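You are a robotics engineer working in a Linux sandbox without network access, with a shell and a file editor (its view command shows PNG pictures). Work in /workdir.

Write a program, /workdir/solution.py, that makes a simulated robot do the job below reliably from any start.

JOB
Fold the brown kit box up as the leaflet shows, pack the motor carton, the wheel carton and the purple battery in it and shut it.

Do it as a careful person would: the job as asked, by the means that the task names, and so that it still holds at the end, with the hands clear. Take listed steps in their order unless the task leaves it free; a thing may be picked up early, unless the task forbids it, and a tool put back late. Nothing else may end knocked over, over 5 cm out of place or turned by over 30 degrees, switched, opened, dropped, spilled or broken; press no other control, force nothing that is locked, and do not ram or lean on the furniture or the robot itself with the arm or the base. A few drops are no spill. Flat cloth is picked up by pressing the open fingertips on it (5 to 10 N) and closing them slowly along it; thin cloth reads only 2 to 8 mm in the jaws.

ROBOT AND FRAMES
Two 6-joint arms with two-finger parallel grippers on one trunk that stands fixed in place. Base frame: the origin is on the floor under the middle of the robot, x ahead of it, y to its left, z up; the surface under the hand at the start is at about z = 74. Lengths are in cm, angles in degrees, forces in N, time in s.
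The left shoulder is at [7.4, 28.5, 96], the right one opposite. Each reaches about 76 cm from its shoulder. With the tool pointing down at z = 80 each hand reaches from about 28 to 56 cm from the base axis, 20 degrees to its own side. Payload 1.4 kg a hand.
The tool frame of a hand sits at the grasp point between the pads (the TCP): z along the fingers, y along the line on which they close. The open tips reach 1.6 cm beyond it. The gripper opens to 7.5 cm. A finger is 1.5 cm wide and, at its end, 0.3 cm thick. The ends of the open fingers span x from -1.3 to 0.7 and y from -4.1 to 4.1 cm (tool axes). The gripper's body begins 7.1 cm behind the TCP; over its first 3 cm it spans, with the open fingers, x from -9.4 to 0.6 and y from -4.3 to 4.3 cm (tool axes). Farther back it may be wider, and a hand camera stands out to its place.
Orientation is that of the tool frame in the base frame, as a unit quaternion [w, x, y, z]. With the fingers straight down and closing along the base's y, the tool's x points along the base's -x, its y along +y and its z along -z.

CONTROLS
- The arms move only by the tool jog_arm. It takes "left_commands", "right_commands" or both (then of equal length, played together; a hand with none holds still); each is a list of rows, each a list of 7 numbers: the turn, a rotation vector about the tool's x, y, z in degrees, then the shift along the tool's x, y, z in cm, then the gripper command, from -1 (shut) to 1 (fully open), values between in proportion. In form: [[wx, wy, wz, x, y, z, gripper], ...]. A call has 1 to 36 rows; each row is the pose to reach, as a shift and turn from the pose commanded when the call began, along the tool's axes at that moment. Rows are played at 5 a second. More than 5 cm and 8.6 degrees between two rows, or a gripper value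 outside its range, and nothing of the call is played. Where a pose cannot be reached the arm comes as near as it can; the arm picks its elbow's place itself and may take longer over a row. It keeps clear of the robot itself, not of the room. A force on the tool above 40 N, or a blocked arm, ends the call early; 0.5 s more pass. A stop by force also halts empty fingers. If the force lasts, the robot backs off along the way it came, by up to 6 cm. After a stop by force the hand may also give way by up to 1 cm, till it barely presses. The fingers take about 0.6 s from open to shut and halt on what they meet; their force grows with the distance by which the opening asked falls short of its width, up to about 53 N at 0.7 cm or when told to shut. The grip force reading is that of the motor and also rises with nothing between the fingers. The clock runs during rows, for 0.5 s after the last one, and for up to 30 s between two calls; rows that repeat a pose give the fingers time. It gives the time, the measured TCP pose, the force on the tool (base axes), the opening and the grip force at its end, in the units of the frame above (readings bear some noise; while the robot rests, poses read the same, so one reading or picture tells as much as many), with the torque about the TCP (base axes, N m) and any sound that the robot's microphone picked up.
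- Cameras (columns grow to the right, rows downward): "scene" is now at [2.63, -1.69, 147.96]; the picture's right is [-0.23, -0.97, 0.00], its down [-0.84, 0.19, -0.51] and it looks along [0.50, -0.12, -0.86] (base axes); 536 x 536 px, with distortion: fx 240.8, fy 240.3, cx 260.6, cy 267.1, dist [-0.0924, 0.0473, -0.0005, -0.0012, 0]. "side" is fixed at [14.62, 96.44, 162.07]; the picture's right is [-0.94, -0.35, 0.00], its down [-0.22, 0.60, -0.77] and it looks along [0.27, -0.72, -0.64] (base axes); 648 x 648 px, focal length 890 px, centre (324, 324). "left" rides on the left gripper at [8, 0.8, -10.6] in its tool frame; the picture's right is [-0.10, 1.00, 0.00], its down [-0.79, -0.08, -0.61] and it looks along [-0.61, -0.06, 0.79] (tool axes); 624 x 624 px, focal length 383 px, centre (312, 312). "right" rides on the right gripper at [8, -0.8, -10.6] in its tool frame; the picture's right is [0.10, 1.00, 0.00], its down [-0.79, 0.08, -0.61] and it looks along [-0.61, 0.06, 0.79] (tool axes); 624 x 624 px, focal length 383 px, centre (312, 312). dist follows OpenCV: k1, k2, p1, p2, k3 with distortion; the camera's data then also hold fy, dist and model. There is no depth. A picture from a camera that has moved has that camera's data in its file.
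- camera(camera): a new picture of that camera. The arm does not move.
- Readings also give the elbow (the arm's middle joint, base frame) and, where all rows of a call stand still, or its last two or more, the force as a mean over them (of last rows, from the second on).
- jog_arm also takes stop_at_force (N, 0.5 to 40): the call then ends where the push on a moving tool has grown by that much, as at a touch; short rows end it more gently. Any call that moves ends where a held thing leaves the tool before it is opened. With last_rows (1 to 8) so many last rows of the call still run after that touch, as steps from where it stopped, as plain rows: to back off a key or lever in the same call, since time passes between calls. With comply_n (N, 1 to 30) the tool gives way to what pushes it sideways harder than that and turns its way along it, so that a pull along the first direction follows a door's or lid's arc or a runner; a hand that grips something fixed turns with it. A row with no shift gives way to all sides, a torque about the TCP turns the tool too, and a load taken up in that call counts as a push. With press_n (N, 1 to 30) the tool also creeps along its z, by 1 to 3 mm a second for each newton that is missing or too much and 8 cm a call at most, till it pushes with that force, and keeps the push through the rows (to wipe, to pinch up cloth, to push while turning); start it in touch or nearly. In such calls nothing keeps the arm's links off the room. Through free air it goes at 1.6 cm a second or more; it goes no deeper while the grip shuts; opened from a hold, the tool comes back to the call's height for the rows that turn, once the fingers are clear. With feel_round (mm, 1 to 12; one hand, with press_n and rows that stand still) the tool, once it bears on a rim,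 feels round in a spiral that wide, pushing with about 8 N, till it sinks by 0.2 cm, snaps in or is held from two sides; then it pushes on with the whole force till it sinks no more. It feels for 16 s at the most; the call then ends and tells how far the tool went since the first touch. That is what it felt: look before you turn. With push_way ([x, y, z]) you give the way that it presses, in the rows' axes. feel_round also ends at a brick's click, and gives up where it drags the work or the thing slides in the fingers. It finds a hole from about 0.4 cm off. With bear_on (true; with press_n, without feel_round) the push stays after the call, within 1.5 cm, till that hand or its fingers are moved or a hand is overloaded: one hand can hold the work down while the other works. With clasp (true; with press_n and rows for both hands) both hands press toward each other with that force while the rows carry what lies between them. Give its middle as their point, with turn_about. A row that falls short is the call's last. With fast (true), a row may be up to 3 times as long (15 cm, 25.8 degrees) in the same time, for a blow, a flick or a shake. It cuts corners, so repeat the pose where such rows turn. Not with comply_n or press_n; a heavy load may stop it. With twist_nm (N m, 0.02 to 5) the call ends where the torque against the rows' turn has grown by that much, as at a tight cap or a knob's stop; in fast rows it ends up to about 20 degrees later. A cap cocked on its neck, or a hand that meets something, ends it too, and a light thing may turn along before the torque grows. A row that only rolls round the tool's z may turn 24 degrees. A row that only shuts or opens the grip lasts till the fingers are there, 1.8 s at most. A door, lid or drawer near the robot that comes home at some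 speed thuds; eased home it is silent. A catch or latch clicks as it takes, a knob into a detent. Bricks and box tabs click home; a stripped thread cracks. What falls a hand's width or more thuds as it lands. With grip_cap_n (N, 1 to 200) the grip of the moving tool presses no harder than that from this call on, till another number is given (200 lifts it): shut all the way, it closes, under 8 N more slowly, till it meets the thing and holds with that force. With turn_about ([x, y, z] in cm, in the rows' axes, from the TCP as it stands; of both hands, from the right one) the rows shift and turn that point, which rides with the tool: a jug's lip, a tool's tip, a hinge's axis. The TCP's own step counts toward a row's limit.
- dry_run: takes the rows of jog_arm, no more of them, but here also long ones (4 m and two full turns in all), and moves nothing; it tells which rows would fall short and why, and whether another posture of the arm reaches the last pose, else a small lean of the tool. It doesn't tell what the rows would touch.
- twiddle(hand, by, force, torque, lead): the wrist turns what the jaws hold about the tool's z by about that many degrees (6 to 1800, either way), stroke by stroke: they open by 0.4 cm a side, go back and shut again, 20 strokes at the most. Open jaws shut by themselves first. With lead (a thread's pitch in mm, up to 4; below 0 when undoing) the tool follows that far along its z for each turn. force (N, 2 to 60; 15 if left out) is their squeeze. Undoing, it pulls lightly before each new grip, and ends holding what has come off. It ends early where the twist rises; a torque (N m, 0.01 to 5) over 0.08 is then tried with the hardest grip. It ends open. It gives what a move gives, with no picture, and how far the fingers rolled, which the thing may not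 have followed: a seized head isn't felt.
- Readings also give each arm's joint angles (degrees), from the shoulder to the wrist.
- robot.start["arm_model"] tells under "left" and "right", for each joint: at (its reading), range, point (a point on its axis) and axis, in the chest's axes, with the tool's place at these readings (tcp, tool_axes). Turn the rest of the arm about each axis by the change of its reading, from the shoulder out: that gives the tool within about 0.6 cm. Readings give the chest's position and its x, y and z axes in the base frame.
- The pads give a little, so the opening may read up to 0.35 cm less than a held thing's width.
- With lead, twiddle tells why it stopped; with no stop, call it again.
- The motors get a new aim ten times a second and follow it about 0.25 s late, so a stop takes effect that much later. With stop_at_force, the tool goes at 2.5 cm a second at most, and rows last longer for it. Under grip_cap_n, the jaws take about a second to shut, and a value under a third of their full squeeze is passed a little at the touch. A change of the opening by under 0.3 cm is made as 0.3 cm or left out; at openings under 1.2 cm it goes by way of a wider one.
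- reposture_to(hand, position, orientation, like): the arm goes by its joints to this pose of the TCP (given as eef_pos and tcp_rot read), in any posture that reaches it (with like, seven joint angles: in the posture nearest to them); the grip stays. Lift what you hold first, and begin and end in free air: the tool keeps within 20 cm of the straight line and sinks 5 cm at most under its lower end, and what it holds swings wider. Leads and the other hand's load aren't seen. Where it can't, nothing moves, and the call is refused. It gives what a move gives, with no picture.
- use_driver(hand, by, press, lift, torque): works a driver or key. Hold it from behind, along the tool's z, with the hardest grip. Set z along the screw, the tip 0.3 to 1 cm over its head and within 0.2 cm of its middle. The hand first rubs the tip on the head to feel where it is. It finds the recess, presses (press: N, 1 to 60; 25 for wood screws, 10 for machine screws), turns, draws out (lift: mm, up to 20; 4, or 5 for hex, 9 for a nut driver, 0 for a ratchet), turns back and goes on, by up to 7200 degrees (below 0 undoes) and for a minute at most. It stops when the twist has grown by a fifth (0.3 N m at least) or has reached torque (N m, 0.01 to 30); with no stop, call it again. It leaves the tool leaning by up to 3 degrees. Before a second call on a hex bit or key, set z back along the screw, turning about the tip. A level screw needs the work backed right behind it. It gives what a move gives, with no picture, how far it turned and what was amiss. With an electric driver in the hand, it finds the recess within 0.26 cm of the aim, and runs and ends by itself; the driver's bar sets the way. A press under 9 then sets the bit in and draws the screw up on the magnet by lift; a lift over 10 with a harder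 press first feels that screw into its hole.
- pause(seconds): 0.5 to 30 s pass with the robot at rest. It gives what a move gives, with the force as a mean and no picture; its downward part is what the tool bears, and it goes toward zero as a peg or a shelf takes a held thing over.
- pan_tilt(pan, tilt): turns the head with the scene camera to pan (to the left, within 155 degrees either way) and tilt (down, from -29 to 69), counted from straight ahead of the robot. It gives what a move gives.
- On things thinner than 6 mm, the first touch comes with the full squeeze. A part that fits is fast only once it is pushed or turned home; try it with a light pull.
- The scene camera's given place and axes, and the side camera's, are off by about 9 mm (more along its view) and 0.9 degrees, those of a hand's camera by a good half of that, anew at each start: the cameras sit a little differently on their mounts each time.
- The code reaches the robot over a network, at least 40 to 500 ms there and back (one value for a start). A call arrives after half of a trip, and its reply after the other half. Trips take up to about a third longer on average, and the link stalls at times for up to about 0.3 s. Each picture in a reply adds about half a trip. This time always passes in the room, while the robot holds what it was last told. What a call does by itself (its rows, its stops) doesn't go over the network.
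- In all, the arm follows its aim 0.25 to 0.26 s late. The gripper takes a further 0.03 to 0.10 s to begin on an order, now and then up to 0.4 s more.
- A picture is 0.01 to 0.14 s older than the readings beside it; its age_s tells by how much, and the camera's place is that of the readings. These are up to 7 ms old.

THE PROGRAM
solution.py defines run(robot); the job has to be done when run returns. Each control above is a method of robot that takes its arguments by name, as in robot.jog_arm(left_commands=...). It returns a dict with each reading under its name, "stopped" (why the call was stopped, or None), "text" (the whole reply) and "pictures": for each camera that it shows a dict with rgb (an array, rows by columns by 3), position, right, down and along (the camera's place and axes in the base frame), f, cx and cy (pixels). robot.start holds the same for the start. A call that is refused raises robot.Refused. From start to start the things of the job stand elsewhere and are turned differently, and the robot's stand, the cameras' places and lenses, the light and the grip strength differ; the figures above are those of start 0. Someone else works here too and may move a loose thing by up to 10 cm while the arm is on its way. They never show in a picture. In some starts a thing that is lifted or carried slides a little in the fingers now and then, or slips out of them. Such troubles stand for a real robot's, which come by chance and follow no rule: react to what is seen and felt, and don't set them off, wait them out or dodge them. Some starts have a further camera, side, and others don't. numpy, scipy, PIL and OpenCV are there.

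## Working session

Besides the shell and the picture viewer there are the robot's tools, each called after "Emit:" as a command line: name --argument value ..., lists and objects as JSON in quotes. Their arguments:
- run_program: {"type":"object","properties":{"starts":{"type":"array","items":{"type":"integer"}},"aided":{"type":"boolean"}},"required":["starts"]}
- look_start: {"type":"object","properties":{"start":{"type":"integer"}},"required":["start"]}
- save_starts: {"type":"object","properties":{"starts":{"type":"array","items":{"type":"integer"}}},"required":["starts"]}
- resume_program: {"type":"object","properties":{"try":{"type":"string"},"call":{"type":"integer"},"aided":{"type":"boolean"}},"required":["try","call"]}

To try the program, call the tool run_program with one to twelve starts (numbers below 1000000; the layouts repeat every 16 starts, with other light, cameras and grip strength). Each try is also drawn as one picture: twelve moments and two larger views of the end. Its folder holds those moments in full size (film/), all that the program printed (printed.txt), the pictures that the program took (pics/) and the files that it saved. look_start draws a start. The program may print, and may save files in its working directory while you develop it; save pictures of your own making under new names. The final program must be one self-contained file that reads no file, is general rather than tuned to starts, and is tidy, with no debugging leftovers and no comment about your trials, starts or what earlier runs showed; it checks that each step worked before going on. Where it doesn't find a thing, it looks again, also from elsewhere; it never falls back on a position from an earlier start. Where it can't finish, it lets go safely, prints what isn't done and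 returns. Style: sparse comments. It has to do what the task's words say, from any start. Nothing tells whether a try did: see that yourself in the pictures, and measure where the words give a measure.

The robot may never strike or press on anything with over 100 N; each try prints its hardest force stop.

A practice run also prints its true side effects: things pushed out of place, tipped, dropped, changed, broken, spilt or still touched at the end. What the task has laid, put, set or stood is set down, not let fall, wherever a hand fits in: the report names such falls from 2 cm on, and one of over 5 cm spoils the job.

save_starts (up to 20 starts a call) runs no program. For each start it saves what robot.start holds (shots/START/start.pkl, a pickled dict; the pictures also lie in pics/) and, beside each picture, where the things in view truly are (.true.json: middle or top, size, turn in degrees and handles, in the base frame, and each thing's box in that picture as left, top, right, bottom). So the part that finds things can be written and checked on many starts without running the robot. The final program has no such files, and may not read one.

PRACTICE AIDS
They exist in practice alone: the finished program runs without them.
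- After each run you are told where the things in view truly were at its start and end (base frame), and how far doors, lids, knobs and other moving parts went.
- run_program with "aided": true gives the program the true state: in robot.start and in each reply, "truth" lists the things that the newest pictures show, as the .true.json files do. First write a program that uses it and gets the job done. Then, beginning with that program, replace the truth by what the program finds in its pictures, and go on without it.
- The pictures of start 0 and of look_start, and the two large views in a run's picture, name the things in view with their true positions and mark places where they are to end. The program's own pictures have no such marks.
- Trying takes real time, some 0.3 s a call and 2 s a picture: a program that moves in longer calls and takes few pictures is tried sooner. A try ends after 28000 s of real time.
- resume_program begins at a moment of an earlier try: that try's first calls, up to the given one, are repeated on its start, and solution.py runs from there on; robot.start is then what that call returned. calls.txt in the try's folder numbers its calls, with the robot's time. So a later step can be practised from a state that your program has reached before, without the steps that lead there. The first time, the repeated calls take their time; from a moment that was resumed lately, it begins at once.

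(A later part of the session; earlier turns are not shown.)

```bash
cd /workdir && cat dev/body.py dev/kin.py dev/model.py
```

```text
TABLE = 74.0
OPEN = 7.5
TIP = V(0, 0, 1.6)
SLACK = V(0.26, 1.25, 0.76, 0.71, 0.70, 0.63)  # degrees that friction keeps each joint short of its command
STIFF = V(80, 80, 80, 10, 10, 10)  # N m per radian
BULK = V(2, 3, 4.5, 3.5, 3.7, 4, 5, 3.5)
STAND = V(16, 89.3)  # front and top of the plate that the arms stand on
MAST = V(3, 5)  # half depth and half width of the post that bears the head
FLEX = 0.1  # share of a joint's give under load that its reading does not show


class Trouble(Exception):
    pass


class Aim:
    """A true pose of the tool, given by the place p of its point `at`, with the opening and the force to exert there."""
    def __init__(s, p, R, gap=0.0, F=(0, 0, 0), at=TIP):
        s.p, s.R, s.gap, s.F, s.at = np.array(p, float), R, gap, np.array(F, float), np.array(at, float)

    @property
    def tcp(s):
        return s.p - s.R @ s.at

    def but(s, **changes):
        return Aim(**{**vars(s), **changes})

    def on(s, at):
        return s.but(p=s.tcp + s.R @ at, at=at)

    def shifted(s, *d):
        return s.but(p=s.p + np.ravel(d))

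    def eased(s, shift=0.0):
        return s.but(p=s.p + shift, F=np.zeros(3))

    def about(s, point, axis, degrees):
        turn = rot(axis, degrees)
        return s.but(p=point + turn @ (s.p - point), R=turn @ s.R)

    def towards(s, other, t):
        mix = lambda a, b: a + (b - a) * t
        return Aim(mix(s.p, other.p), s.R @ turned(rotvec(s.R.T @ other.R) * t), mix(s.gap, other.gap), mix(s.F, other.F), mix(s.at, other.at))


class Arm:
    """One arm, with the measured errors of its joints and of its camera's mount."""
    def __init__(s, name, reading):
        s.name = name
        s.offset, s.mount, s.blind, s.table = np.zeros(6), np.zeros(6), False, None
        s.slack, s.sag, s.lags = SLACK.copy(), np.zeros(6), []
        s.read(reading)
        s.rest()

    def read(s, reading):
        q = ik(s.name, np.array(reading[s.name + '_eef_pos'], float), quat_R(reading[s.name + '_tcp_rot']))
        s.q = np.delete(reading[s.name + '_joint angles'], 2) if q is None else q
        s.gap = reading[s.name + '_finger_gap']

    def rest(s):
        s.sent, s.way, s.unsure = s.q, np.zeros(6), True
        s.aim = Aim(*fk(s.name, s.q + s.offset), s.gap, at=np.zeros(3)).on(TIP)

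    def strain(s):
        """Degrees by which the load keeps each joint from its command."""
        return s.sent + s.sag - s.q - s.way * s.slack

    def pose(s):
        return fk(s.name, s.q + s.offset - FLEX * s.strain())

    def place(s, at=None):
        p, R = s.pose()
        return p + R @ (s.aim.at if at is None else at)

    def joints(s, aim):
        q = ik(s.name, aim.tcp, aim.R)
        return None if q is None else q - s.offset

    def room(s, aim):
        """Degrees left to the nearest joint limit."""
        q = s.joints(aim)
        return -99.0 if q is None else min((q - LIMITS[:, 0]).min(), (LIMITS[:, 1] - q).min())

    def margin(s, aim):
        """The room in the joints, or less if camera or wrist come near the robot itself, the leaflet or the wall."""
        room = s.room(aim)
        if room < 1:
            return room - 50
        balls = s.bulk(aim)
        gaps = np.minimum(*(np.linalg.norm(np.maximum(beyond, 0), axis=1) for beyond in (balls[:, ::2] - STAND, abs(balls[:, :2]) - MAST)))
        if s.table:
            gaps = np.minimum(gaps, s.table.clearance(balls))
        return min(room, 4 * (gaps - BULK).min())

    def free(s, aim, room=6):
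        return s.margin(aim) > room

    def bulk(s, aim):
        """The middles of balls with the radii BULK that stand for fingers, camera, gripper, wrist and forearm."""
        p, axes, (_, elbow, bend, wrist, R) = fk(s.name, s.joints(aim), True)
        hand = p + np.array([(-1.5, 0, -3), (8, 0, -11), (-4.4, 0, -9), (-4.4, 0, -13)]) @ axes.T
        return np.vstack([hand, wrist, wrist + 5.5 * R[:, 2], bend, 0.7 * bend + 0.3 * elbow])

    def reachable(s, aim, room=4):
        """The aim, with the fingers tipped outward, upright or inward as far as the arm needs it."""
        axes = np.cross(aim.p - (6, 30 * SIDE[s.name], 0), Z), np.cross(Z, aim.R[:, 2]) + 1e-6, Y
        best = -50, aim
        for tip, axis in itertools.product(range(25), axes):
            tipped = aim.but(R=rot(axis, tip) @ aim.R)
            margin = s.margin(tipped)
            if margin > room:
                return tipped
            if margin - tip / 8 > best[0]:
                best = margin - tip / 8, tipped
        return best[1]

    def levers(s, q, at):
        J = jacobian(s.name, q + s.offset)
        return 0.573 * J[:3].T + np.cross(J[3:].T, fk(s.name, q + s.offset)[1] @ at / 100)

    def commands(s, aims):
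        """Joint commands that reach the aims against friction and press with their force."""
        before, way, out = s.joints(s.aim), s.way, []
        for aim in (s.reachable(a, 1.5) for a in aims):
            if s.room(aim) < 1.0:
                raise Trouble(f'the {s.name} hand cannot reach {aim.p.round(1)}')
            q = s.joints(aim)
            way, before = np.clip(way + (q - before) / 0.15, -1, 1), q
            push = np.degrees(s.levers(q, aim.at) @ aim.F / STIFF) * (1 + FLEX) if aim.F.any() else 0
            out.append((np.clip(q + way * s.slack - s.sag + push, LIMITS[:, 0] + 0.3, LIMITS[:, 1] - 0.3), way, aim))
        return out

    def learn(s):
        """Refits friction and sag from where the arm has come to rest in free air."""
        s.lags.append((s.way, s.q - s.sent + s.way * SLACK))
        way, lag = map(np.array, zip(*s.lags[-30:]))
        for j in range(6):
            A = np.c_[-way[:, j], np.ones(len(way))] * (abs(way[:, j, None]) > 0.9)
            more, s.sag[j] = np.linalg.solve(A.T @ A + np.diag([0.7, 1.5]), A.T @ lag[:, j])
            s.slack[j] = SLACK[j] + more

    def force(s):
        """The force exerted at the aim's point, from the joints' springs less their friction."""
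        torque = STIFF * np.radians(s.strain())
        w = 1 / (STIFF * np.radians(s.slack))
        return np.linalg.lstsq(s.levers(s.q, s.aim.at) * w[:, None], torque * w, rcond=None)[0]

    def camera(s, q, eye, offset=None, mount=None):
        p, R = fk(s.name, q + (s.offset if offset is None else offset))
        mount = s.mount if mount is None else mount
        return p + R @ (eye[0] + mount[:3]), R @ turned(mount[3:]) @ eye[1]


class Body:
    def __init__(s, robot):
        s.robot, s.head, s.table, s.clicks = robot, None, None, 0
        s.arm = {h: Arm(h, robot.start) for h in HANDS}

    def use(s, table):
        s.table = table
        for arm in s.arm.values():
            arm.table = table

    def call(s, control, **arguments):
        try:
            reply = getattr(s.robot, control)(**arguments)
        except s.robot.Refused as why:
            raise Trouble(f'{control} was refused: {why}')
        s.clicks += sum(line.count('click') for line in reply['text'].splitlines() if line.startswith('heard'))
        for arm in s.arm.values():
            if arm.name + '_eef_pos' in reply:
                arm.read(reply)
        return reply

    def settle(s, hand, aim):
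        """Goes to the aim through free air, and so learns the commanded pose anew."""
        arm = s.arm[hand]
        before, goal = arm.q, arm.joints(aim)
        if goal is None:
            raise Trouble(f'the {hand} hand cannot reach {aim.p.round(1)}')
        p, R = fk(hand, goal)
        s.call('reposture_to', hand=hand, position=p.tolist(), orientation=R_quat(R))
        arm.sent, arm.way, arm.unsure = goal, np.clip((goal - before) / SLACK, -1, 1), False
        arm.aim = Aim(*arm.pose(), arm.aim.gap, at=np.zeros(3)).on(TIP)

    def recover(s, hands=HANDS):
        """Draws the hands back from whatever they touch."""
        hands = [h for h in hands if s.arm[h].unsure or s.arm[h].aim.p[2] < TABLE + 19.5]
        rows = {h + '_commands': [[0, 0, 0, 0, 0, -back, min(s.arm[h].gap + 1.5, OPEN) / 3.75 - 1] for back in (0, 0, 2, 4, 6)] for h in hands}
        if rows:
            s.call('jog_arm', **rows, grip_cap_n=200)
        for h in hands:
            arm = s.arm[h]
            for shift in (0, 2, 5), (4, 4, 4), (2, 9, 8):
                arm.rest()
                with contextlib.suppress(Trouble):
                    s.settle(h, arm.reachable(arm.aim.shifted(V(1, SIDE[h], 1) * shift)))
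                    break

    def go(s, step=2.0, turn=4.5, rows=1, hold=0, by_joints=False, **options):
        """Moves the named hands together through an aim or a list of aims each."""
        goals = {h: options.pop(h) for h in HANDS if h in options}
        goals = {h: [s.arm[h].aim, *map(s.arm[h].reachable, g if isinstance(g, list) else [g])] for h, g in goals.items()}
        paths = {h: [] for h in goals}
        for k in range(max(map(len, goals.values())) - 1):
            legs = {h: (g[min(k, len(g) - 1)], g[min(k + 1, len(g) - 1)]) for h, g in goals.items()}
            n = max(max(np.linalg.norm(b.tcp - a.tcp) / step, np.linalg.norm(rotvec(a.R.T @ b.R)) / turn,
                        np.linalg.norm(b.F - a.F) / 2.5, rows) for a, b in legs.values())
            for h, (a, b) in legs.items():
                shares = np.linspace(0, 1, math.ceil(n) + 1)[1:]
                if by_joints:
                    q0, q1 = ik(h, a.tcp, a.R), ik(h, b.tcp, b.R)
                    if q1 is None:
                        raise Trouble(f'the {h} hand cannot reach {b.p.round(1)}')
                    paths[h] += [Aim(*fk(h, q0 + (q1 - q0) * t), b.gap, at=np.zeros(3)).on(b.at) for t in shares]
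                else:
                    paths[h] += [a.towards(b, t) for t in shares]
        return s.play({h: p + p[-1:] * hold for h, p in paths.items()}, **options)

    def play(s, paths, carrying=False, **options):
        """Plays the aims row by row. Card sliding between the fingers ends a call, but only counts as a loss when carrying."""
        hands = list(paths)
        now, plan = [(s.arm[h].sent,) for h in hands], []
        for k, row in enumerate(zip(*[s.arm[h].commands(paths[h]) for h in hands])):
            poses = [(fk(h, a[0]), fk(h, b[0])) for h, a, b in zip(hands, now, row)]
            n = math.ceil(max(max(np.linalg.norm(a[0] - b[0]) / 4.6, np.linalg.norm(rotvec(a[1].T @ b[1])) / 8.0, 1) for a, b in poses))
            plan += [(k, [(a[0] + (b[0] - a[0]) * (i + 1) / n, *b[1:]) for a, b in zip(now, row)]) for i in range(n)]
            now = row
        size = math.ceil(len(plan) / math.ceil(len(plan) / 36))
        for first in range(0, len(plan), size):
            numbers, part = zip(*plan[first:first + size])
            commands = {}
            for k, h in enumerate(hands):
                p0, R0 = fk(h, s.arm[h].sent)
                rows = [(*fk(h, row[k][0]), row[k][2].gap) for row in part]
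                commands[h + '_commands'] = [[*rotvec(R0.T @ R).tolist(), *(R0.T @ (p - p0)).tolist(), float(np.clip(gap / 3.75 - 1, -1, 1))]
                                             for p, R, gap in rows]
            reply = s.call('jog_arm', **commands, **options)
            for h, last in zip(hands, part[-1]):
                s.arm[h].sent, s.arm[h].way, s.arm[h].aim = last
            if reply['stopped'] or 'out of reach' in reply['text']:
                paths = {h: paths.get(h, [arm.aim] * len(paths[hands[0]])) for h, arm in s.arm.items()}
                for arm in s.arm.values():
                    arm.rest()
                row = re.search(r'row (\d+)', reply['stopped'] or '')
                if carrying or not row or 'left the tool' not in reply['stopped']:
                    raise Trouble(reply['stopped'] or 'a move fell short')
                done = numbers[min(int(row.group(1)), len(part)) - 1]
                return s.play({h: p[done + 1:] or p[-1:] for h, p in paths.items()}, **options)
        return reply

    def swing(s, **goals):
        s.go(step=3.0, turn=5.5, hold=2, by_joints=True, **goals)
        for h in goals:
            arm = s.arm[h]
            if arm.unsure or abs(arm.strain()).max() > 2:
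                s.settle(h, arm.aim)
            else:
                arm.learn()

    def view(s, camera):
        view = cardish(View(s.call('camera', camera=camera)['pictures'][camera]))
        view.arm = s.arm.get(camera)
        if view.arm:
            view.q = view.arm.q
            p, R = fk(camera, view.q)
            view.eye = R.T @ (view.p - p), R.T @ view.R
            view.p, view.R = view.arm.camera(view.q, view.eye)
            view.free *= ~np.array(view.arm.blind)
        elif s.head:
            view.p, view.R = s.head
        return view
import collections
import contextlib
import itertools
import math
import re

import cv2
import numpy as np
from scipy.fft import fft2, ifft2
from scipy.optimize import least_squares
from scipy.spatial.transform import Rotation as Rot

X, Y, Z = np.eye(3)
DOWN = np.diag([-1.0, 1.0, -1.0])
HANDS = ('left', 'right')
SIDE = {'left': 1.0, 'right': -1.0}
LIMITS = np.array([[-148, 173], [-88, 118], [35, 175], [-88, 88], [2, 178], [-118, 118]], float)
V = lambda *a: np.array(a, float)


def quat_R(q):
    return Rot.from_quat([q[1], q[2], q[3], q[0]]).as_matrix()


def R_quat(R):
    q = Rot.from_matrix(R).as_quat()
    return [float(v) for v in (q[3], q[0], q[1], q[2])]


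def unit(v):
    v = np.asarray(v, float)
    return v / np.linalg.norm(v)


def rot(axis, deg):
    return cv2.Rodrigues(unit(axis) * math.radians(deg))[0]


def rotvec(R):
    return np.degrees(Rot.from_matrix(R).as_rotvec())


TOOL0 = np.array([[0, 0, 1.0], [0, 1, 0], [-1, 0, 0]])


def fk(h, q, links=False):
    s = SIDE[h]
    R1 = rot(Z, -s * q[0])
    sh = V(6, 30 * s, 96) + R1 @ V(2, 0, 0)
    el = sh + R1 @ rot(Y, q[1]) @ V(0, 0, 26.4)
    R3 = R1 @ rot(Y, q[1] + q[2] - 90)
    j4 = el + R3 @ V(24.5, 0, 6)
    R4 = R3 @ rot(Y, q[3])
    w = j4 + R4 @ V(7.4, 0, 0)
    R = R4 @ rot(Z, s * (q[4] - 90)) @ rot(X, -s * q[5]) @ TOOL0
    p = w + R @ V(4.4, 0, 16.63)
    return (p, R, (sh, el, j4, w, R4)) if links else (p, R)


def ik(h, p, R):
    s = SIDE[h]
    w = p - R @ V(4.4, 0, 16.63) - V(6, 30 * s, 96)
    yaw = math.degrees(math.atan2(w[1], w[0]))
    Rl = rot(Z, -yaw) @ R
    z = Rl[:, 2]
    side = math.degrees(math.asin(np.clip(z[1], -1, 1)))
    pitch = math.atan2(-z[2], z[0])
    r = math.hypot(w[0], w[1]) - 2 - 7.4 * math.cos(pitch)
    u = w[2] + 7.4 * math.sin(pitch)
    a, b, d = 26.4, math.hypot(24.5, 6), math.hypot(r, u)
    if d > a + b - 0.05 or d < 5:
        return None
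    q2 = 90 - math.degrees(math.atan2(u, r) + math.acos((a * a + d * d - b * b) / (2 * a * d)))
    q3 = 180 - math.degrees(math.acos((a * a + b * b - d * d) / (2 * a * b))) + math.degrees(math.atan2(6, 24.5))
    pitch = math.degrees(pitch)
    M = (rot(Y, pitch) @ rot(Z, side)).T @ Rl @ TOOL0.T
    roll = math.degrees(math.atan2(M[2, 1], M[1, 1]))
    return V(-s * yaw, q2, q3, pitch + 90 - q2 - q3, 90 + s * side, -s * roll)


def margin(h, p, R):
    q = ik(h, p, R)
    return -99.0 if q is None else float(min((q - LIMITS[:, 0]).min(), (LIMITS[:, 1] - q).min()))


def jacobian(h, q):
    p, R = fk(h, q)
    J = np.zeros((6, 6))
    for j in range(6):
        p2, R2 = fk(h, q + 0.01 * np.eye(6)[j])
        J[:3, j] = (p2 - p) / 0.01
        J[3:, j] = rotvec(R2 @ R.T) / 0.01
    return J


def turned(vector):
    return cv2.Rodrigues(np.radians(np.asarray(vector, float)))[0]


def tool(z, x):
    """The tool's axes with the fingers along z and the camera's side towards x."""
    z = unit(z)
    x = unit(np.asarray(x, float) - z * (z @ x))
    return np.column_stack([x, np.cross(z, x), z])

# The kit box in its own frame: u across, v towards the lid, w up, from the middle of the floor's underside.
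CARD = 0.3


def _panels():
    both = lambda half: half + [(-u, v) for u, v in half[::-1]]
    P = {
        'floor': (None, None, both([(9.15, -8.65), (9.15, 8.62)])),
        'front wall': ('floor', (0, -8.65, 0, -1), both([(9.22, -13.45), (9.22, -8.65)])),
        'wall top': ('front wall', (0, -13.45, 0, -1), both([(8.85, -14.15), (8.85, -13.45)])),
        'inner wall': ('wall top', (0, -14.15, 0, -1), both([(3.2, -18.6), (3.4, -19.0), (6.6, -19.0), (6.8, -18.6), (8.6, -18.6), (8.8, -14.15)])),
        'back wall': ('floor', (0, 8.62, 0, 1), both([(9.15, 8.62), (9.15, 13.5)])),
        'lid': ('back wall', (0, 13.5, 0, 1), both([(8.7, 13.5), (8.7, 29.75)])),
        'lid flap': ('lid', (0, 29.75, 0, 1), both([(8.2, 29.75), (7.0, 33.7)])),
    }
    for name, s in (('left', -1), ('right', 1)):
        m = lambda pts: [(s * u, v) for u, v in pts][::s]
        P[name + ' side'] = ('floor', (s * 9.15, 0, s, 0), m([(9.15, -8.3), (13.95, -8.3), (13.95, 8.33), (9.15, 8.33)]))
        P[name + ' front ear'] = (name + ' side', (0, -8.3, 0, -1), m([(9.4, -14.2), (12.7, -14.2), (13.7, -12.3), (13.7, -8.3), (9.4, -8.3)]))
        P[name + ' back ear'] = (name + ' side', (0, 8.33, 0, 1), m([(9.4, 8.33), (13.7, 8.33), (13.7, 12.0), (12.7, 13.8), (9.4, 13.8)]))
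        P[name + ' lid wing'] = ('lid', (s * 8.7, 0, s, 0), m([(8.7, 14.1), (9.8, 14.5), (11.4, 16.15), (12.65, 18.4), (12.65, 27.5), (8.7, 29.0)]))
    return {n: (p, h, np.array(q, float)) for n, (p, h, q) in P.items()}


PANELS = _panels()
NAMES = list(PANELS)
SLOTS = [np.array([(s * 3.15, -8.25), (s * 3.15, -7.72), (s * 6.85, -7.72), (s * 6.85, -8.25)][::s]) for s in (-1, 1)]


def frames(angles):
    """For each panel the turn and shift that take it from the flat blank to its place. Angles may be arrays."""
    F = {'floor': (np.eye(3), np.zeros(3))}
    for n, (parent, hinge, _) in PANELS.items():
        if parent:
            R, t = F[parent]
            u, v, du, dv = hinge
            at, K = V(u, v, CARD / 2), np.array([[0, 0, -du], [0, 0, -dv], [du, dv, 0]])
            a = np.radians(angles.get(n, 0.0))[..., None, None]
            H = np.eye(3) + np.sin(a) * K + (1 - np.cos(a)) * (K @ K)
            F[n] = R @ H, t + (R @ (at - H @ at)[..., None])[..., 0]
    return F


def _sites(step=1.3):
    """Short pieces of the cut edges and creases: panel, middle, half length as a vector, and the child for a crease."""
    out = []
    for k, (n, (parent, hinge, poly)) in enumerate(PANELS.items()):
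        for ring in [poly] + (SLOTS if n == 'floor' else []):
            for a, b in zip(ring, np.roll(ring, -1, 0)):
                length = np.linalg.norm(b - a)
                count = max(1, round(length / step))
                for i in range(count if length > 0.8 else 0):
                    mid = a + (b - a) * (i + 0.5) / count
                    on = [c for c, (p, h, _) in PANELS.items() if n in (c, p) and h and abs((mid - h[:2]) @ h[2:]) < 0.01]
                    if n not in on:
                        out.append((k, *mid, CARD / 2, *((b - a) / count / 2), 0, NAMES.index(on[0]) if on else -1))
    out = np.array(out)
    return out[:, 0].astype(int), out[:, 1:4], out[:, 4:7], out[:, 7].astype(int)


SITE_PANEL, SITE_AT, SITE_HALF, SITE_CHILD = _sites()


def inside(poly, q):
    a, b = poly[:, None], np.roll(poly, -1, 0)[:, None]
    with np.errstate(divide='ignore', invalid='ignore'):
        cross = ((a[..., 1] > q[:, 1]) != (b[..., 1] > q[:, 1])) & (
            q[:, 0] < a[..., 0] + (q[:, 1] - a[..., 1]) * (b[..., 0] - a[..., 0]) / (b[..., 1] - a[..., 1]))
    return cross.sum(0) % 2 == 1


def hidden(F, eye, P, slack=0.5):
    """Which of the points P some panel hides from the eye."""
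    out, far = False, np.linalg.norm(P - eye, axis=-1)
    for n, (R, t) in F.items():
        e, q = np.broadcast_arrays((eye - t)[..., None, :] @ R, (P - t[..., None, :]) @ R)
        with np.errstate(divide='ignore', invalid='ignore'):
            s = (CARD / 2 - e[..., 2]) / (q[..., 2] - e[..., 2])
        cut = (s > 0) & ((1 - s) * far > slack) & (abs(q[..., 2] - CARD / 2) > 0.2)
        if cut.any():
            cut[cut] = inside(PANELS[n][2], e[cut][:, :2] + (q[cut] - e[cut])[:, :2] * s[cut][:, None])
        out = out | cut
    return out
```

```bash
cd /workdir && cat dev/sight.py dev/debug.py
```

```text
PARKED = {'left': Aim((27, 42, 98), DOWN, OPEN), 'right': Aim((27, -32, 98), DOWN, OPEN)}


class Box:
    """Where the box is believed to stand, and how far each panel is folded."""
    def __init__(s, *place):
        s.angles, s.tries = {n: 0.0 for n in NAMES[1:]}, collections.Counter()
        s.move(*place)

    def move(s, x, y, yaw, tilt=0.0):
        """The tilt is about the front wall's foot."""
        s.place, s.tilt, s.R = V(x, y, yaw), tilt, rot(Z, yaw) @ rot(X, tilt)
        s.o = V(x, y, TABLE) + (s.R - rot(Z, yaw)) @ V(0, 8.8, 0)

    def moved(s, *place):
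        other = Box(*place)
        other.angles = dict(s.angles)
        return other

    def way_to(s, goal):
        here = V(*s.place, s.tilt)
        return [s.moved(*(here + (V(*goal, 0)[:4] - here) * t)) for t in np.linspace(0, 1, 6)[1:]]

    def folded(s, angles):
        other = s.moved(*s.place, s.tilt)
        other.angles.update(angles)
        return other

    def outline(s):
        return placed(s.angles)[2] @ s.R.T + s.o

    def at(s, *uvw):
        return s.o + s.R @ np.ravel(uvw)

    def local(s, p):
        return (p - s.o) @ s.R

    def aim(s, p, R, gap=0.0, F=(0, 0, 0), at=TIP):
        return Aim(s.at(p), s.R @ R, gap, s.R @ F, at)


def fit_blank(view, guesses, spread, sigmas):
    """The camera's pose over the flat blank: score, pose, and the information on shifts and turns about a point ahead of it."""
    best = None
    ahead = view.R[:, 2] * 15
    for x, y, yaw in guesses:
        B = rot(Z, yaw)
        pivot, arm, R = B.T @ (view.p + ahead - (x, y, TABLE)), -B.T @ ahead, B.T @ view.R
        state = lambda d: ([(pivot + d[:3] + turned(d[3:]) @ arm, turned(d[3:]) @ R)], {})
        d, info, _, (score,) = refine([view], state, np.zeros(6), spread, sigmas)
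        if best is None or score.sum() > best[0].sum():
            best = score, state(d)[0][0], info
    return best if len(best[0]) > 50 and best[0].mean() > 0.85 else None


def find_blank(body):
    """The flat blank as the scene camera places it, the view, and that camera's pose in the blank's frame."""
    for pan, tilt in ((None, None), (10, 55), (-10, 62), (25, 62)):
        if pan is not None:
            body.call('pan_tilt', pan=pan, tilt=tilt)
        view = body.view('scene')
        guesses = search(view, V(42, 8, TABLE), 26, np.arange(-180, 180, 2), 3)
        fit = fit_blank(view, guesses, V(3, 3, 1, 0.7, 0.7, 3), (2, 1.5, 1, 1))
        if fit:
            p, R = fit[1]
            yaw = rotvec(view.R @ R.T)[2]
            aside = rot(Z, yaw) @ (p - R[:, 2] * p[2] / R[2, 2])
            return Box(*(view.ground(view.K[:2, 2], TABLE) - aside)[:2], yaw), view, fit[1]
    raise Trouble('the flat box was not found')


def fingertips(arm, views):
    """The ends of the open fingers in the picture and on the tool. The hand is dark in every view, and is masked from now on."""
    red = np.max([cv2.GaussianBlur(v.rgb[..., 0].astype(np.float32), (0, 0), 0.5) for v in views], 0)
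    arm.blind = cv2.dilate((red < 0.58 * np.median(red[:len(red) // 3])).astype(np.uint8), np.ones((11, 11))) > 0
    ends, found = np.array([(0.5, s * (OPEN / 2 + 0.15), 1.55) for s in (-1, 1)]), []
    for corner in views[0].project(ends, views[0].eye).astype(int) - 40:
        w = cv2.resize(red[corner[1]:corner[1] + 90, corner[0]:corner[0] + 80], None, fx=4, fy=4, interpolation=cv2.INTER_CUBIC)
        dark = w < (np.percentile(w[200:], 5) + np.median(w[:200])) / 2
        labels = cv2.connectedComponents(cv2.morphologyEx(dark.astype(np.uint8), cv2.MORPH_OPEN, np.ones((9, 9))))[1]
        ys, xs = np.nonzero(labels == np.bincount(labels[-1], minlength=2)[1:].argmax() + 1)
        if not len(ys):
            raise Trouble('a fingertip does not show in its camera')
        found.append(corner + V(xs[ys < ys.min() + 16].mean() + 0.5, ys.min()) / 4 - 0.5)
    return np.array(found), ends


def survey_poses(arm, box, count):
    """Poses over the blank that differ widely in their joints, the first looking straight down."""
    poses = []
    for v, out, across, roll in itertools.product((-6, 8), (0.1, 0.5, 0.9), (-0.5, 0, 0.5), (-90, -45, 0, 45, 90)):
        target = box.at(0, v, 0)
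        radial = unit(target - (6, 30 * SIDE[arm.name], TABLE))
        R = tool(radial * out + np.cross(Z, radial) * across - Z, rot(Z, roll) @ -radial)
        aim = Aim(target - R[:, 2] * 11 / math.sqrt(-R[2, 2]) - R[:, 0] * 2, R, OPEN)
        parts = aim.p + np.array([(8, 0, -12), (-9, 0, -12), (0, 0, -20)]) @ R.T
        if arm.free(aim, 12) and parts[:, 0].min() > 24 and parts[:, 2].min() > TABLE + 10:
            poses.append((aim, arm.joints(aim), (R @ V(-0.3, 0, 0.95))[2]))
    if len(poses) < count:
        raise Trouble(f'the box is out of the {arm.name} hand\'s reach')
    chosen = [min(poses, key=lambda p: p[2])]
    while len(chosen) < count:
        chosen.append(max(poses, key=lambda p: min(np.linalg.norm((p[1] - c[1]) * (2, 2, 2, 1, 1, 0.6)) for c in chosen)))
    return [c[0] for c in chosen]


def adjust(body, box, rough, sightings, tips):
    """Fits the joints' errors, the cameras' mounts and the blank's place to all that was seen."""
    def misses(x):
        B, out = rot(Z, x[2]), [(x[:3] - rough) / (1.5, 1.5, 0.9)]
        for h, errors in zip(HANDS, x[3:].reshape(2, 12)):
            out.append(errors / np.repeat([3.5, 0.5, 0.5], [6, 3, 3]))
            for view, (p, R), weight in sightings[h]:
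                P, C = view.arm.camera(view.q, view.eye, errors[:6], errors[6:])
                P, C = B.T @ (P - (*x[:2], TABLE)), B.T @ C
                out.append(weight @ np.r_[P + 15 * C[:, 2] - p - 15 * R[:, 2], rotvec(C @ R.T)])
            if h in tips:
                view, pixels, ends = tips[h]
                out.append((view.project(ends, (view.eye[0] + errors[6:9], turned(errors[9:]) @ view.eye[1])) - pixels).ravel())
        return np.concatenate(out)
    x = np.concatenate([box.place] + [np.r_[a.offset, a.mount] for a in body.arm.values()])
    x = least_squares(misses, x, loss='soft_l1', f_scale=2.0, x_scale='jac', max_nfev=30).x
    box.move(*x[:3])
    for arm, errors in zip(body.arm.values(), x[3:].reshape(2, 12)):
        arm.offset, arm.mount = errors[:6], errors[6:]
        arm.aim = Aim(*fk(arm.name, arm.sent - arm.way * arm.slack + arm.sag + arm.offset), arm.aim.gap, at=np.zeros(3)).on(TIP)
    return misses(x)


def calibrate(body, box):
    rough, sightings, tips = box.place, {h: [] for h in HANDS}, {}
    for h, arm in body.arm.items():
        views = []
        for aim in survey_poses(arm, box, 10):
            body.swing(**{h: aim})
            view = body.view(h)
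            views.append(view)
            fit = fit_blank(view, [box.place], V(1, 1, 1, 2, 2, 2), (6, 4, 3, 2, 1.5, 1)) if sightings[h] else None
            fit = fit or fit_blank(view, search(view, box.o, 7, box.place[2] + np.arange(-12, 13, 1.5), 4), V(3, 3, 3, 6, 6, 3), (10, 8, 6, 4, 3, 2, 1.5, 1, 1))
            if fit:
                noise = np.linalg.inv(fit[2] + 1e-3 * np.eye(6)) + np.diag(np.repeat([0.12, 0.3], 3) ** 2)
                sightings[h].append((view, fit[1], np.linalg.cholesky(np.linalg.inv(noise)).T))
                if len(sightings[h]) >= 6:
                    tips[h] = (view, *fingertips(arm, views))
                m = adjust(body, box, rough, sightings, tips)
                print(h, len(fit[0]), round(fit[0].mean(), 2), 'rms', np.sqrt((m ** 2).mean()).round(2), arm.offset.round(1), arm.mount.round(2), box.place.round(2))  #DEV
            else: print(h, 'missed')  #DEV
            if h in tips:
                break
        else:
            raise Trouble(f'the {h} camera did not make out the flat box')
        body.swing(**{h: PARKED[h]})


class Table:
    """The x of the table's near edge and of the leaflet's foot, the y of its right end, and the places that other things cover."""
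    ys = np.arange(-62, 46, 0.5)

    def __init__(s, view, box):
        P = np.stack(np.broadcast_arrays(*np.meshgrid(np.arange(12, 80, 0.5), s.ys), TABLE), -1)
        red, blue = (view.sample(view.rgb[..., k].astype(np.float32), view.project(P)) + 8 for k in (0, 2))
        warm = 1 - blue / red
        usual = lambda a: np.median(a[(abs(P[..., 0] - box.o[0]) < 8) & (warm > 0.25)])
        wood = (warm > 0.7 * usual(warm)) & (red > 0.4 * usual(red))
        rise = np.convolve(wood[s.ys > -36].mean(0), np.repeat([1, -1], 6), 'same')
        s.edge = P[0, np.argmax(rise[:60]), 0] + 1.0
        bare = ((warm > 0.85 * usual(warm)) & wood & (P[..., 0] > s.edge)).sum(1) > 12
        s.end = s.ys[s.ys < -38][~bare[s.ys < -38]].max(initial=-62)
        beside = (P[..., 0] > s.edge + 1) & (P[..., 1] > -36) & (abs(box.local(P)[..., :2] - (0, 7.4)) > (12, 25)).any(-1)
        solid = lambda mask: cv2.morphologyEx((mask & beside).astype(np.uint8), cv2.MORPH_OPEN, np.ones((3, 3))) > 0
        white = solid((warm < 0.7 * usual(warm)) & (blue > 1.3 * usual(blue)) & (P[..., 0] > 44))
        s.things = P[solid(warm < 0.1) | white][:, :2]
        labels = cv2.connectedComponents(white.astype(np.uint8))[1]
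        leaflet = labels == np.bincount(labels[white], minlength=2)[1:].argmax() + 1
        s.foot = cv2.erode(np.where(leaflet, P[..., 0], 200).min(1), np.ones((17, 1))).ravel()

    def clearance(s, points):
        """How far the points keep from a wall at the table's end and from the leaflet, which leans back and is 27 cm high."""
        x, y, z = (points - TABLE * Z).T
        return np.minimum(np.maximum((np.interp(y, s.ys, s.foot) - x) * 0.88 + z * 0.47, z - 27), y - s.end + 3)

    def gap(s, place, low, high):
        """How far the things keep from a rectangle in the frame of a box at that place; below zero if they reach into it."""
        q = (s.things - place[:2]) @ rot(Z, place[2])[:2, :2]
        return np.maximum(low - q, q - high).max(1).min(initial=9)

    def spot(s, box, x, y, near, low, high):
        """The place closest to (x, y) that lies `near` behind the edge and has the rectangle free; None if the box stands about as well."""
        def cost(p):
            short = np.maximum([s.edge + near - p[0], -s.gap(p, low, high)], 0)
            return ((p[0] - x) / 3) ** 2 + ((p[1] - y) / 3.5) ** 2 + (((p[2] + 180) % 360 - 180) / 5) ** 2 + (short * (short + 1.5)).sum()
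        best = min((V(a, b, 0) for a in np.arange(32, 46.1, 0.5) for b in np.arange(4, 19.1, 0.5)), key=cost)
        return best if cost(box.place) > cost(best) + 1.2 else None


def survey(body):
    """Finds the blank and draws it to where it will be folded; there it serves to calibrate the arms and the cameras."""
    for h in HANDS:
        body.settle(h, PARKED[h])
    for _ in range(12):
        box, view, _ = find_blank(body)
        body.use(Table(view, box))
        before, goal = box.place, tray_place(body, box)
        print('scene', before, goal)  #DEV
        try:
            if goal is not None and off(box, goal, 3, 9):
                drag(body, box, goal)
            else:
                calibrate(body, box)
                again, view, (p, R) = find_blank(body)
                if not off(again, before, 0.8, 1.5):
                    body.head = view.p, view.R = box.at(p), box.R @ R
                    body.use(Table(view, box))
                    return box
        except Trouble as why:
            print(f'survey: {why}')
            body.recover()
        body.swing(**PARKED)
    raise Trouble('the flat box could not be brought into reach and measured')


ITEMS = {'motor carton': (6.2, 3.2, 3.0), 'wheel carton': (4.4, 4.4, 2.4), 'purple battery': (4.8, 2.6, 1.7)}


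class Item:
    """A thing to pack: its length, width and height as it lies, the middle of its underside, and its turn."""
    def __init__(s, name):
        s.name, s.size, s.foot, s.yaw = name, V(*ITEMS[name]), None, 0.0

    def __str__(s):
        return s.name

    def put(s, foot, yaw):
        s.foot, s.yaw = foot, yaw

    def corners(s):
        return s.foot + np.array(list(itertools.product((-0.5, 0.5), (-0.5, 0.5), (0, 1)))) * s.size @ rot(Z, s.yaw).T

    def packed(s, box):
        q = box.local(s.corners())
        return (abs(q[:, :2] - (0, 0.5)) < (7.7, 6.7)).all() and q[:, 2].max() < 4.3

    def crowded(s, grip):
        return 0


import builtins, pickle, time, base64, zlib, traceback
np.set_printoptions(suppress=True, linewidth=220, precision=2)
_out = open('out.txt', 'w')
def print(*a):
    builtins.print(*a, file=_out, flush=True)

class D:
    T, fresh, log, pics, calls, clock, last, cps = {}, [], [], [], 0, 0.0, None, {}

def _back():
    t = D.T['brown kit box']
    q = (V(*D.T['lid']['centre']) - t['centre']) @ rot(Z, t['yaw']) @ rot(X, t['tilt'])
    def miss(b):
        R, o = frames({'back wall': b, 'lid': D.T['lid']['now']})['lid']
        return np.linalg.norm((R @ V(0, 21.625, 0.15) + o - (0, 0, 0.15) - q)[1:])
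    D.T['back wall'] = dict(D.T.get('back wall', {}), now=float(min(np.arange(-45, 100, 0.5), key=miss)))

def _note(r):
    for t in r.get('truth') or []:
        D.T[t['name'].replace('brown kit box ', '')] = t
    D.fresh = [t['name'].replace('brown kit box ', '') for t in r.get('truth') or []]
    if 'brown kit box' in D.fresh:
        _sides()
        if 'lid' in D.fresh and 'back wall' not in D.fresh: _back(); D.fresh.append('back wall')
    if 'clock' in r: D.clock = r['clock']
    if 'left_eef_pos' in r: D.last = r

_call = Body.call
def _logged(s, control, **kw):
    r = _call(s, control, **kw)
    D.calls += 1
    _note(r)
    D.log.append((D.calls, control, {k: v for k, v in r.items() if k not in ('pictures', 'truth', 'text')}))
    if control == 'camera':
        D.pics.append(dict(call=D.calls, cam=kw['camera'], pic=r['pictures'][kw['camera']], blind=getattr(s.arm.get(kw['camera']), 'blind', False)))
    else:
        for line in r['text'].split('\n'):
            k = line.split(':')[0]
            if not (k.startswith(('left_', 'right_', 'chest', 'head', 'clock')) or 'joints allow' in k or 'so far' in k):
                print('   !!', D.calls, line)
    return r
Body.call = _logged

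def _sides():
    t = D.T['brown kit box']; R = rot(Z, t['yaw']) @ rot(X, t['tilt'] * (t['tilt'] > 1.5))
    for side, sg in (('left', -1), ('right', 1)):
        for e in (' front ear', ' back ear'):
            if side + ' side' not in D.fresh and side + e in D.fresh:
                q, a = (V(*D.T[side + e]['pivot']) - t['centre']) @ R, V(*D.T[side + e]['axis']) @ R
                a = a * np.sign(a[0] * (q[0] - sg * 9.15) + a[2] * q[2])
                D.T[side + ' side'] = dict(now=math.degrees(math.atan2(a[2], sg * a[0]))); D.fresh.append(side + ' side')

def true_box(box):
    t = D.T['brown kit box']
    tilt = t['tilt'] if t['tilt'] > 1.5 else 0
    box.move(*(V(*t['centre']) + rot(Z, t['yaw']) @ V(0, 8.8 * (1 - cos(tilt)) + 0.15 * sin(tilt), 0))[:2], t['yaw'], tilt)
    for n in NAMES[1:]:
        if n in D.fresh and 'now' in D.T[n]: box.angles[n] = D.T[n]['now']

SHORT = {n: ''.join(w[0] for w in n.split()).upper() for n in NAMES}
SHORT.update({'lid': 'LID', 'lid flap': 'FLAP'})
def state(body, box, tag='', *hands):
    t = D.T.get('brown kit box')
    msg = f"[{D.calls} {D.clock:.0f}s] {tag}:"
    if t:
        d = box.local(V(*t['centre']) + (*D.gauge[:2], 0))
        msg += f" box {d[0]:.1f} {d[1]:.1f} {d[2]:.1f} y{(t['yaw'] + D.gauge[2] - box.place[2] + 180) % 360 - 180:.0f} t{t['tilt']:.0f} | " + ' '.join(f"{SHORT[n]} {D.T[n]['now']:.0f}" for n in NAMES if n in D.fresh and not (box.angles['inner wall'] > 85 and n in LOCKED and abs(D.T[n]['now'] - LOCKED[n]) < 4) and 'now' in D.T[n] and abs(D.T[n]['now']) > 2.5)
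    f = lambda v: ','.join(f'{x:.1f}' for x in v)
    for h in hands:
        a = body.arm[h]
        msg += f" | {h[0]} {f(box.local(a.place()))} e {f((a.place() - a.aim.p) @ box.R)} F {','.join(f'{x:.0f}' for x in a.force() @ box.R)} g {a.gap:.1f}/{D.last[h + '_gripper_force']:.0f}"
    print(msg)
    D.cps[D.calls] = snapshot(body, box)

def snapshot(body, box):
    arms = {h: dict(vars(a), aim=dict(vars(a.aim)), table=None, blind=np.packbits(a.blind)) for h, a in body.arm.items()}
    return pickle.dumps(dict(arms=arms, box=vars(box), calls=D.calls, T=D.T, gauge=D.gauge, clicks=body.clicks, head=body.head, table=D.table and vars(D.table), items=[vars(i) for i in D.items]))

def restore(robot):
    S = pickle.loads(zlib.decompress(base64.b64decode(SAVED)))
    body = Body.__new__(Body); body.robot = robot; body.arm = {}; body.head = S.get('head'); body.clicks = S.get('clicks', 0)
    for h, d in S['arms'].items():
        a = body.arm[h] = Arm.__new__(Arm); a.unsure = True; a.blind = False; a.table = None; vars(a).update(d); a.aim = Aim(**d['aim'])
        if getattr(a.blind, 'dtype', 0) == np.uint8: a.blind = np.unpackbits(a.blind).reshape(624, 624) > 0 if len(a.blind) > 1 else False
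    box = Box(0, 0, 0); vars(box).update(S['box']); box.tries = collections.Counter(box.tries)
    D.calls, D.T, D.gauge = S['calls'], S['T'], S.get('gauge', np.zeros(3))
    D.table = Table.__new__(Table); vars(D.table).update(S.get('table') or dict(edge=23, things=np.zeros((0, 2))))
    if not hasattr(D.table, 'foot'): D.table.foot = np.full(len(Table.ys), D.table.things[D.table.things[:, 1] > 0, 0].min(initial=61))
    if len(D.table.foot) < len(Table.ys): D.table.foot = np.r_[np.full(len(Table.ys) - len(D.table.foot), 200), D.table.foot]; D.table.end = -45
    body.use(D.table)
    D.items = [Item(n) for n in ITEMS]
    for i, d in zip(D.items, S.get('items', ())): vars(i).update(d)
    if 'lid' in D.T: _back()
    if type(robot).__name__ == 'Mock': robot.resume(body, D.T)
    return body, box

def begin(robot):
    body = Body(robot)
    D.items = [Item(n) for n in ITEMS]
    if MOCK(body):
        for h in HANDS: body.settle(h, PARKED[h])
        box = Box(0, 0, 0); true_box(box); D.table = Table.__new__(Table); vars(D.table).update(robot.table)
        body.use(D.table)
    else:
        box = survey(body); D.table = body.table
        print('edge', D.table.edge, 'end', D.table.end, 'foot', D.table.foot[60::20], [a.offset.round(1) for a in body.arm.values()])
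    if D.T: t = D.T['brown kit box']; D.gauge = box.place - (*t['centre'][:2], t['yaw']); print('gauge', D.gauge)
    if P.get('aided'): true_items()
    return body, box

def run(robot):
    _note(robot.start)
    D.side = 'side' in robot.start.get('pictures', {}) or globals().get('HAS_SIDE')
    body = None
    try:
        body, box = restore(robot) if 'SAVED' in globals() else begin(robot)
        if type(robot).__name__ == 'Mock': robot.body, robot.box = body, box
        exp(body, box)
    except Trouble as e:
        print('FAILED', e, [f'{f.name}:{f.lineno}' for f in traceback.extract_tb(e.__traceback__)][1:4])
        if body: state(body, box, 'at failure', *HANDS)
    finally:
        pickle.dump((D.log, D.pics, D.looks), open('log.pkl', 'wb'))
        pickle.dump(D.cps, open('cps.pkl', 'wb'))

MOCK = lambda body: type(body.robot).__name__ == 'Mock'
D.table, D.items, D.looks, D.step, D.gauge = None, [], [], '', np.zeros(3)

def begin_step(body, box, name, arguments, items):
    D.step = name
    box.tries[name] -= 1; D.cps[D.calls] = snapshot(body, box); box.tries[name] += 1
    print(f'## {D.calls} {name}', *[np.round(a, 1) for a in arguments if isinstance(a, (float, int, np.ndarray))])
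    return any(name.startswith(k) for k in P.get('stop', ()))

def true_items():
    for i in D.items:
        t = D.T.get(i.name)
        if t: i.put(V(*t['centre'][:2] + D.gauge[:2], t['foot_top_z'][0]), t['yaw'])

def gather(body, box, cameras):
    views = []
    for c in cameras:
        v = body.view(c); D.seen |= set(D.fresh); D.pics[-1]['pose'] = v.p, v.R
        views.append(v)
    return views

def keep(body, box, kind, first):
    D.fresh = list(D.seen)
    D.looks.append(dict(kind=kind, step=D.step, call=D.calls, pics=list(range(first, len(D.pics))), box=pickle.loads(pickle.dumps(vars(box))), items=[dict(vars(i)) for i in D.items],
                        truth={n: D.T[n] for n in D.seen}, gauge=D.gauge))

def look(body, box, items=()):
    hands, views, first, D.seen = HANDS, [], len(D.pics), set()
    for x in (5, -7):
        home(body, box, hands, x)
        if not MOCK(body): views += gather(body, box, hands)
    if MOCK(body): return
    views += gather(body, box, ['scene'])
    keep(body, box, 'box', first)
    state(body, box, 'look')
    true_box(box); true_items()
    box.move(*(box.place + D.gauge), box.tilt)
    for v in views: v.error = (0.15, 0.3) if v.arm else (0.3, 0.3)
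    before = box.place
    scores, poses = polish(views, box, [], (8, 6, 4, 3, 2, 1.5, 1))
    print('     seen', (box.place - before).round(1), ' '.join(f'{len(s)}/{s.mean():.1f}' for s in scores if len(s)))

def sight_item(body, box, item, camera):
    if MOCK(body): return
    first, D.seen = len(D.pics), set()
    gather(body, box, [camera]); keep(body, box, item.name, first); true_items()
```

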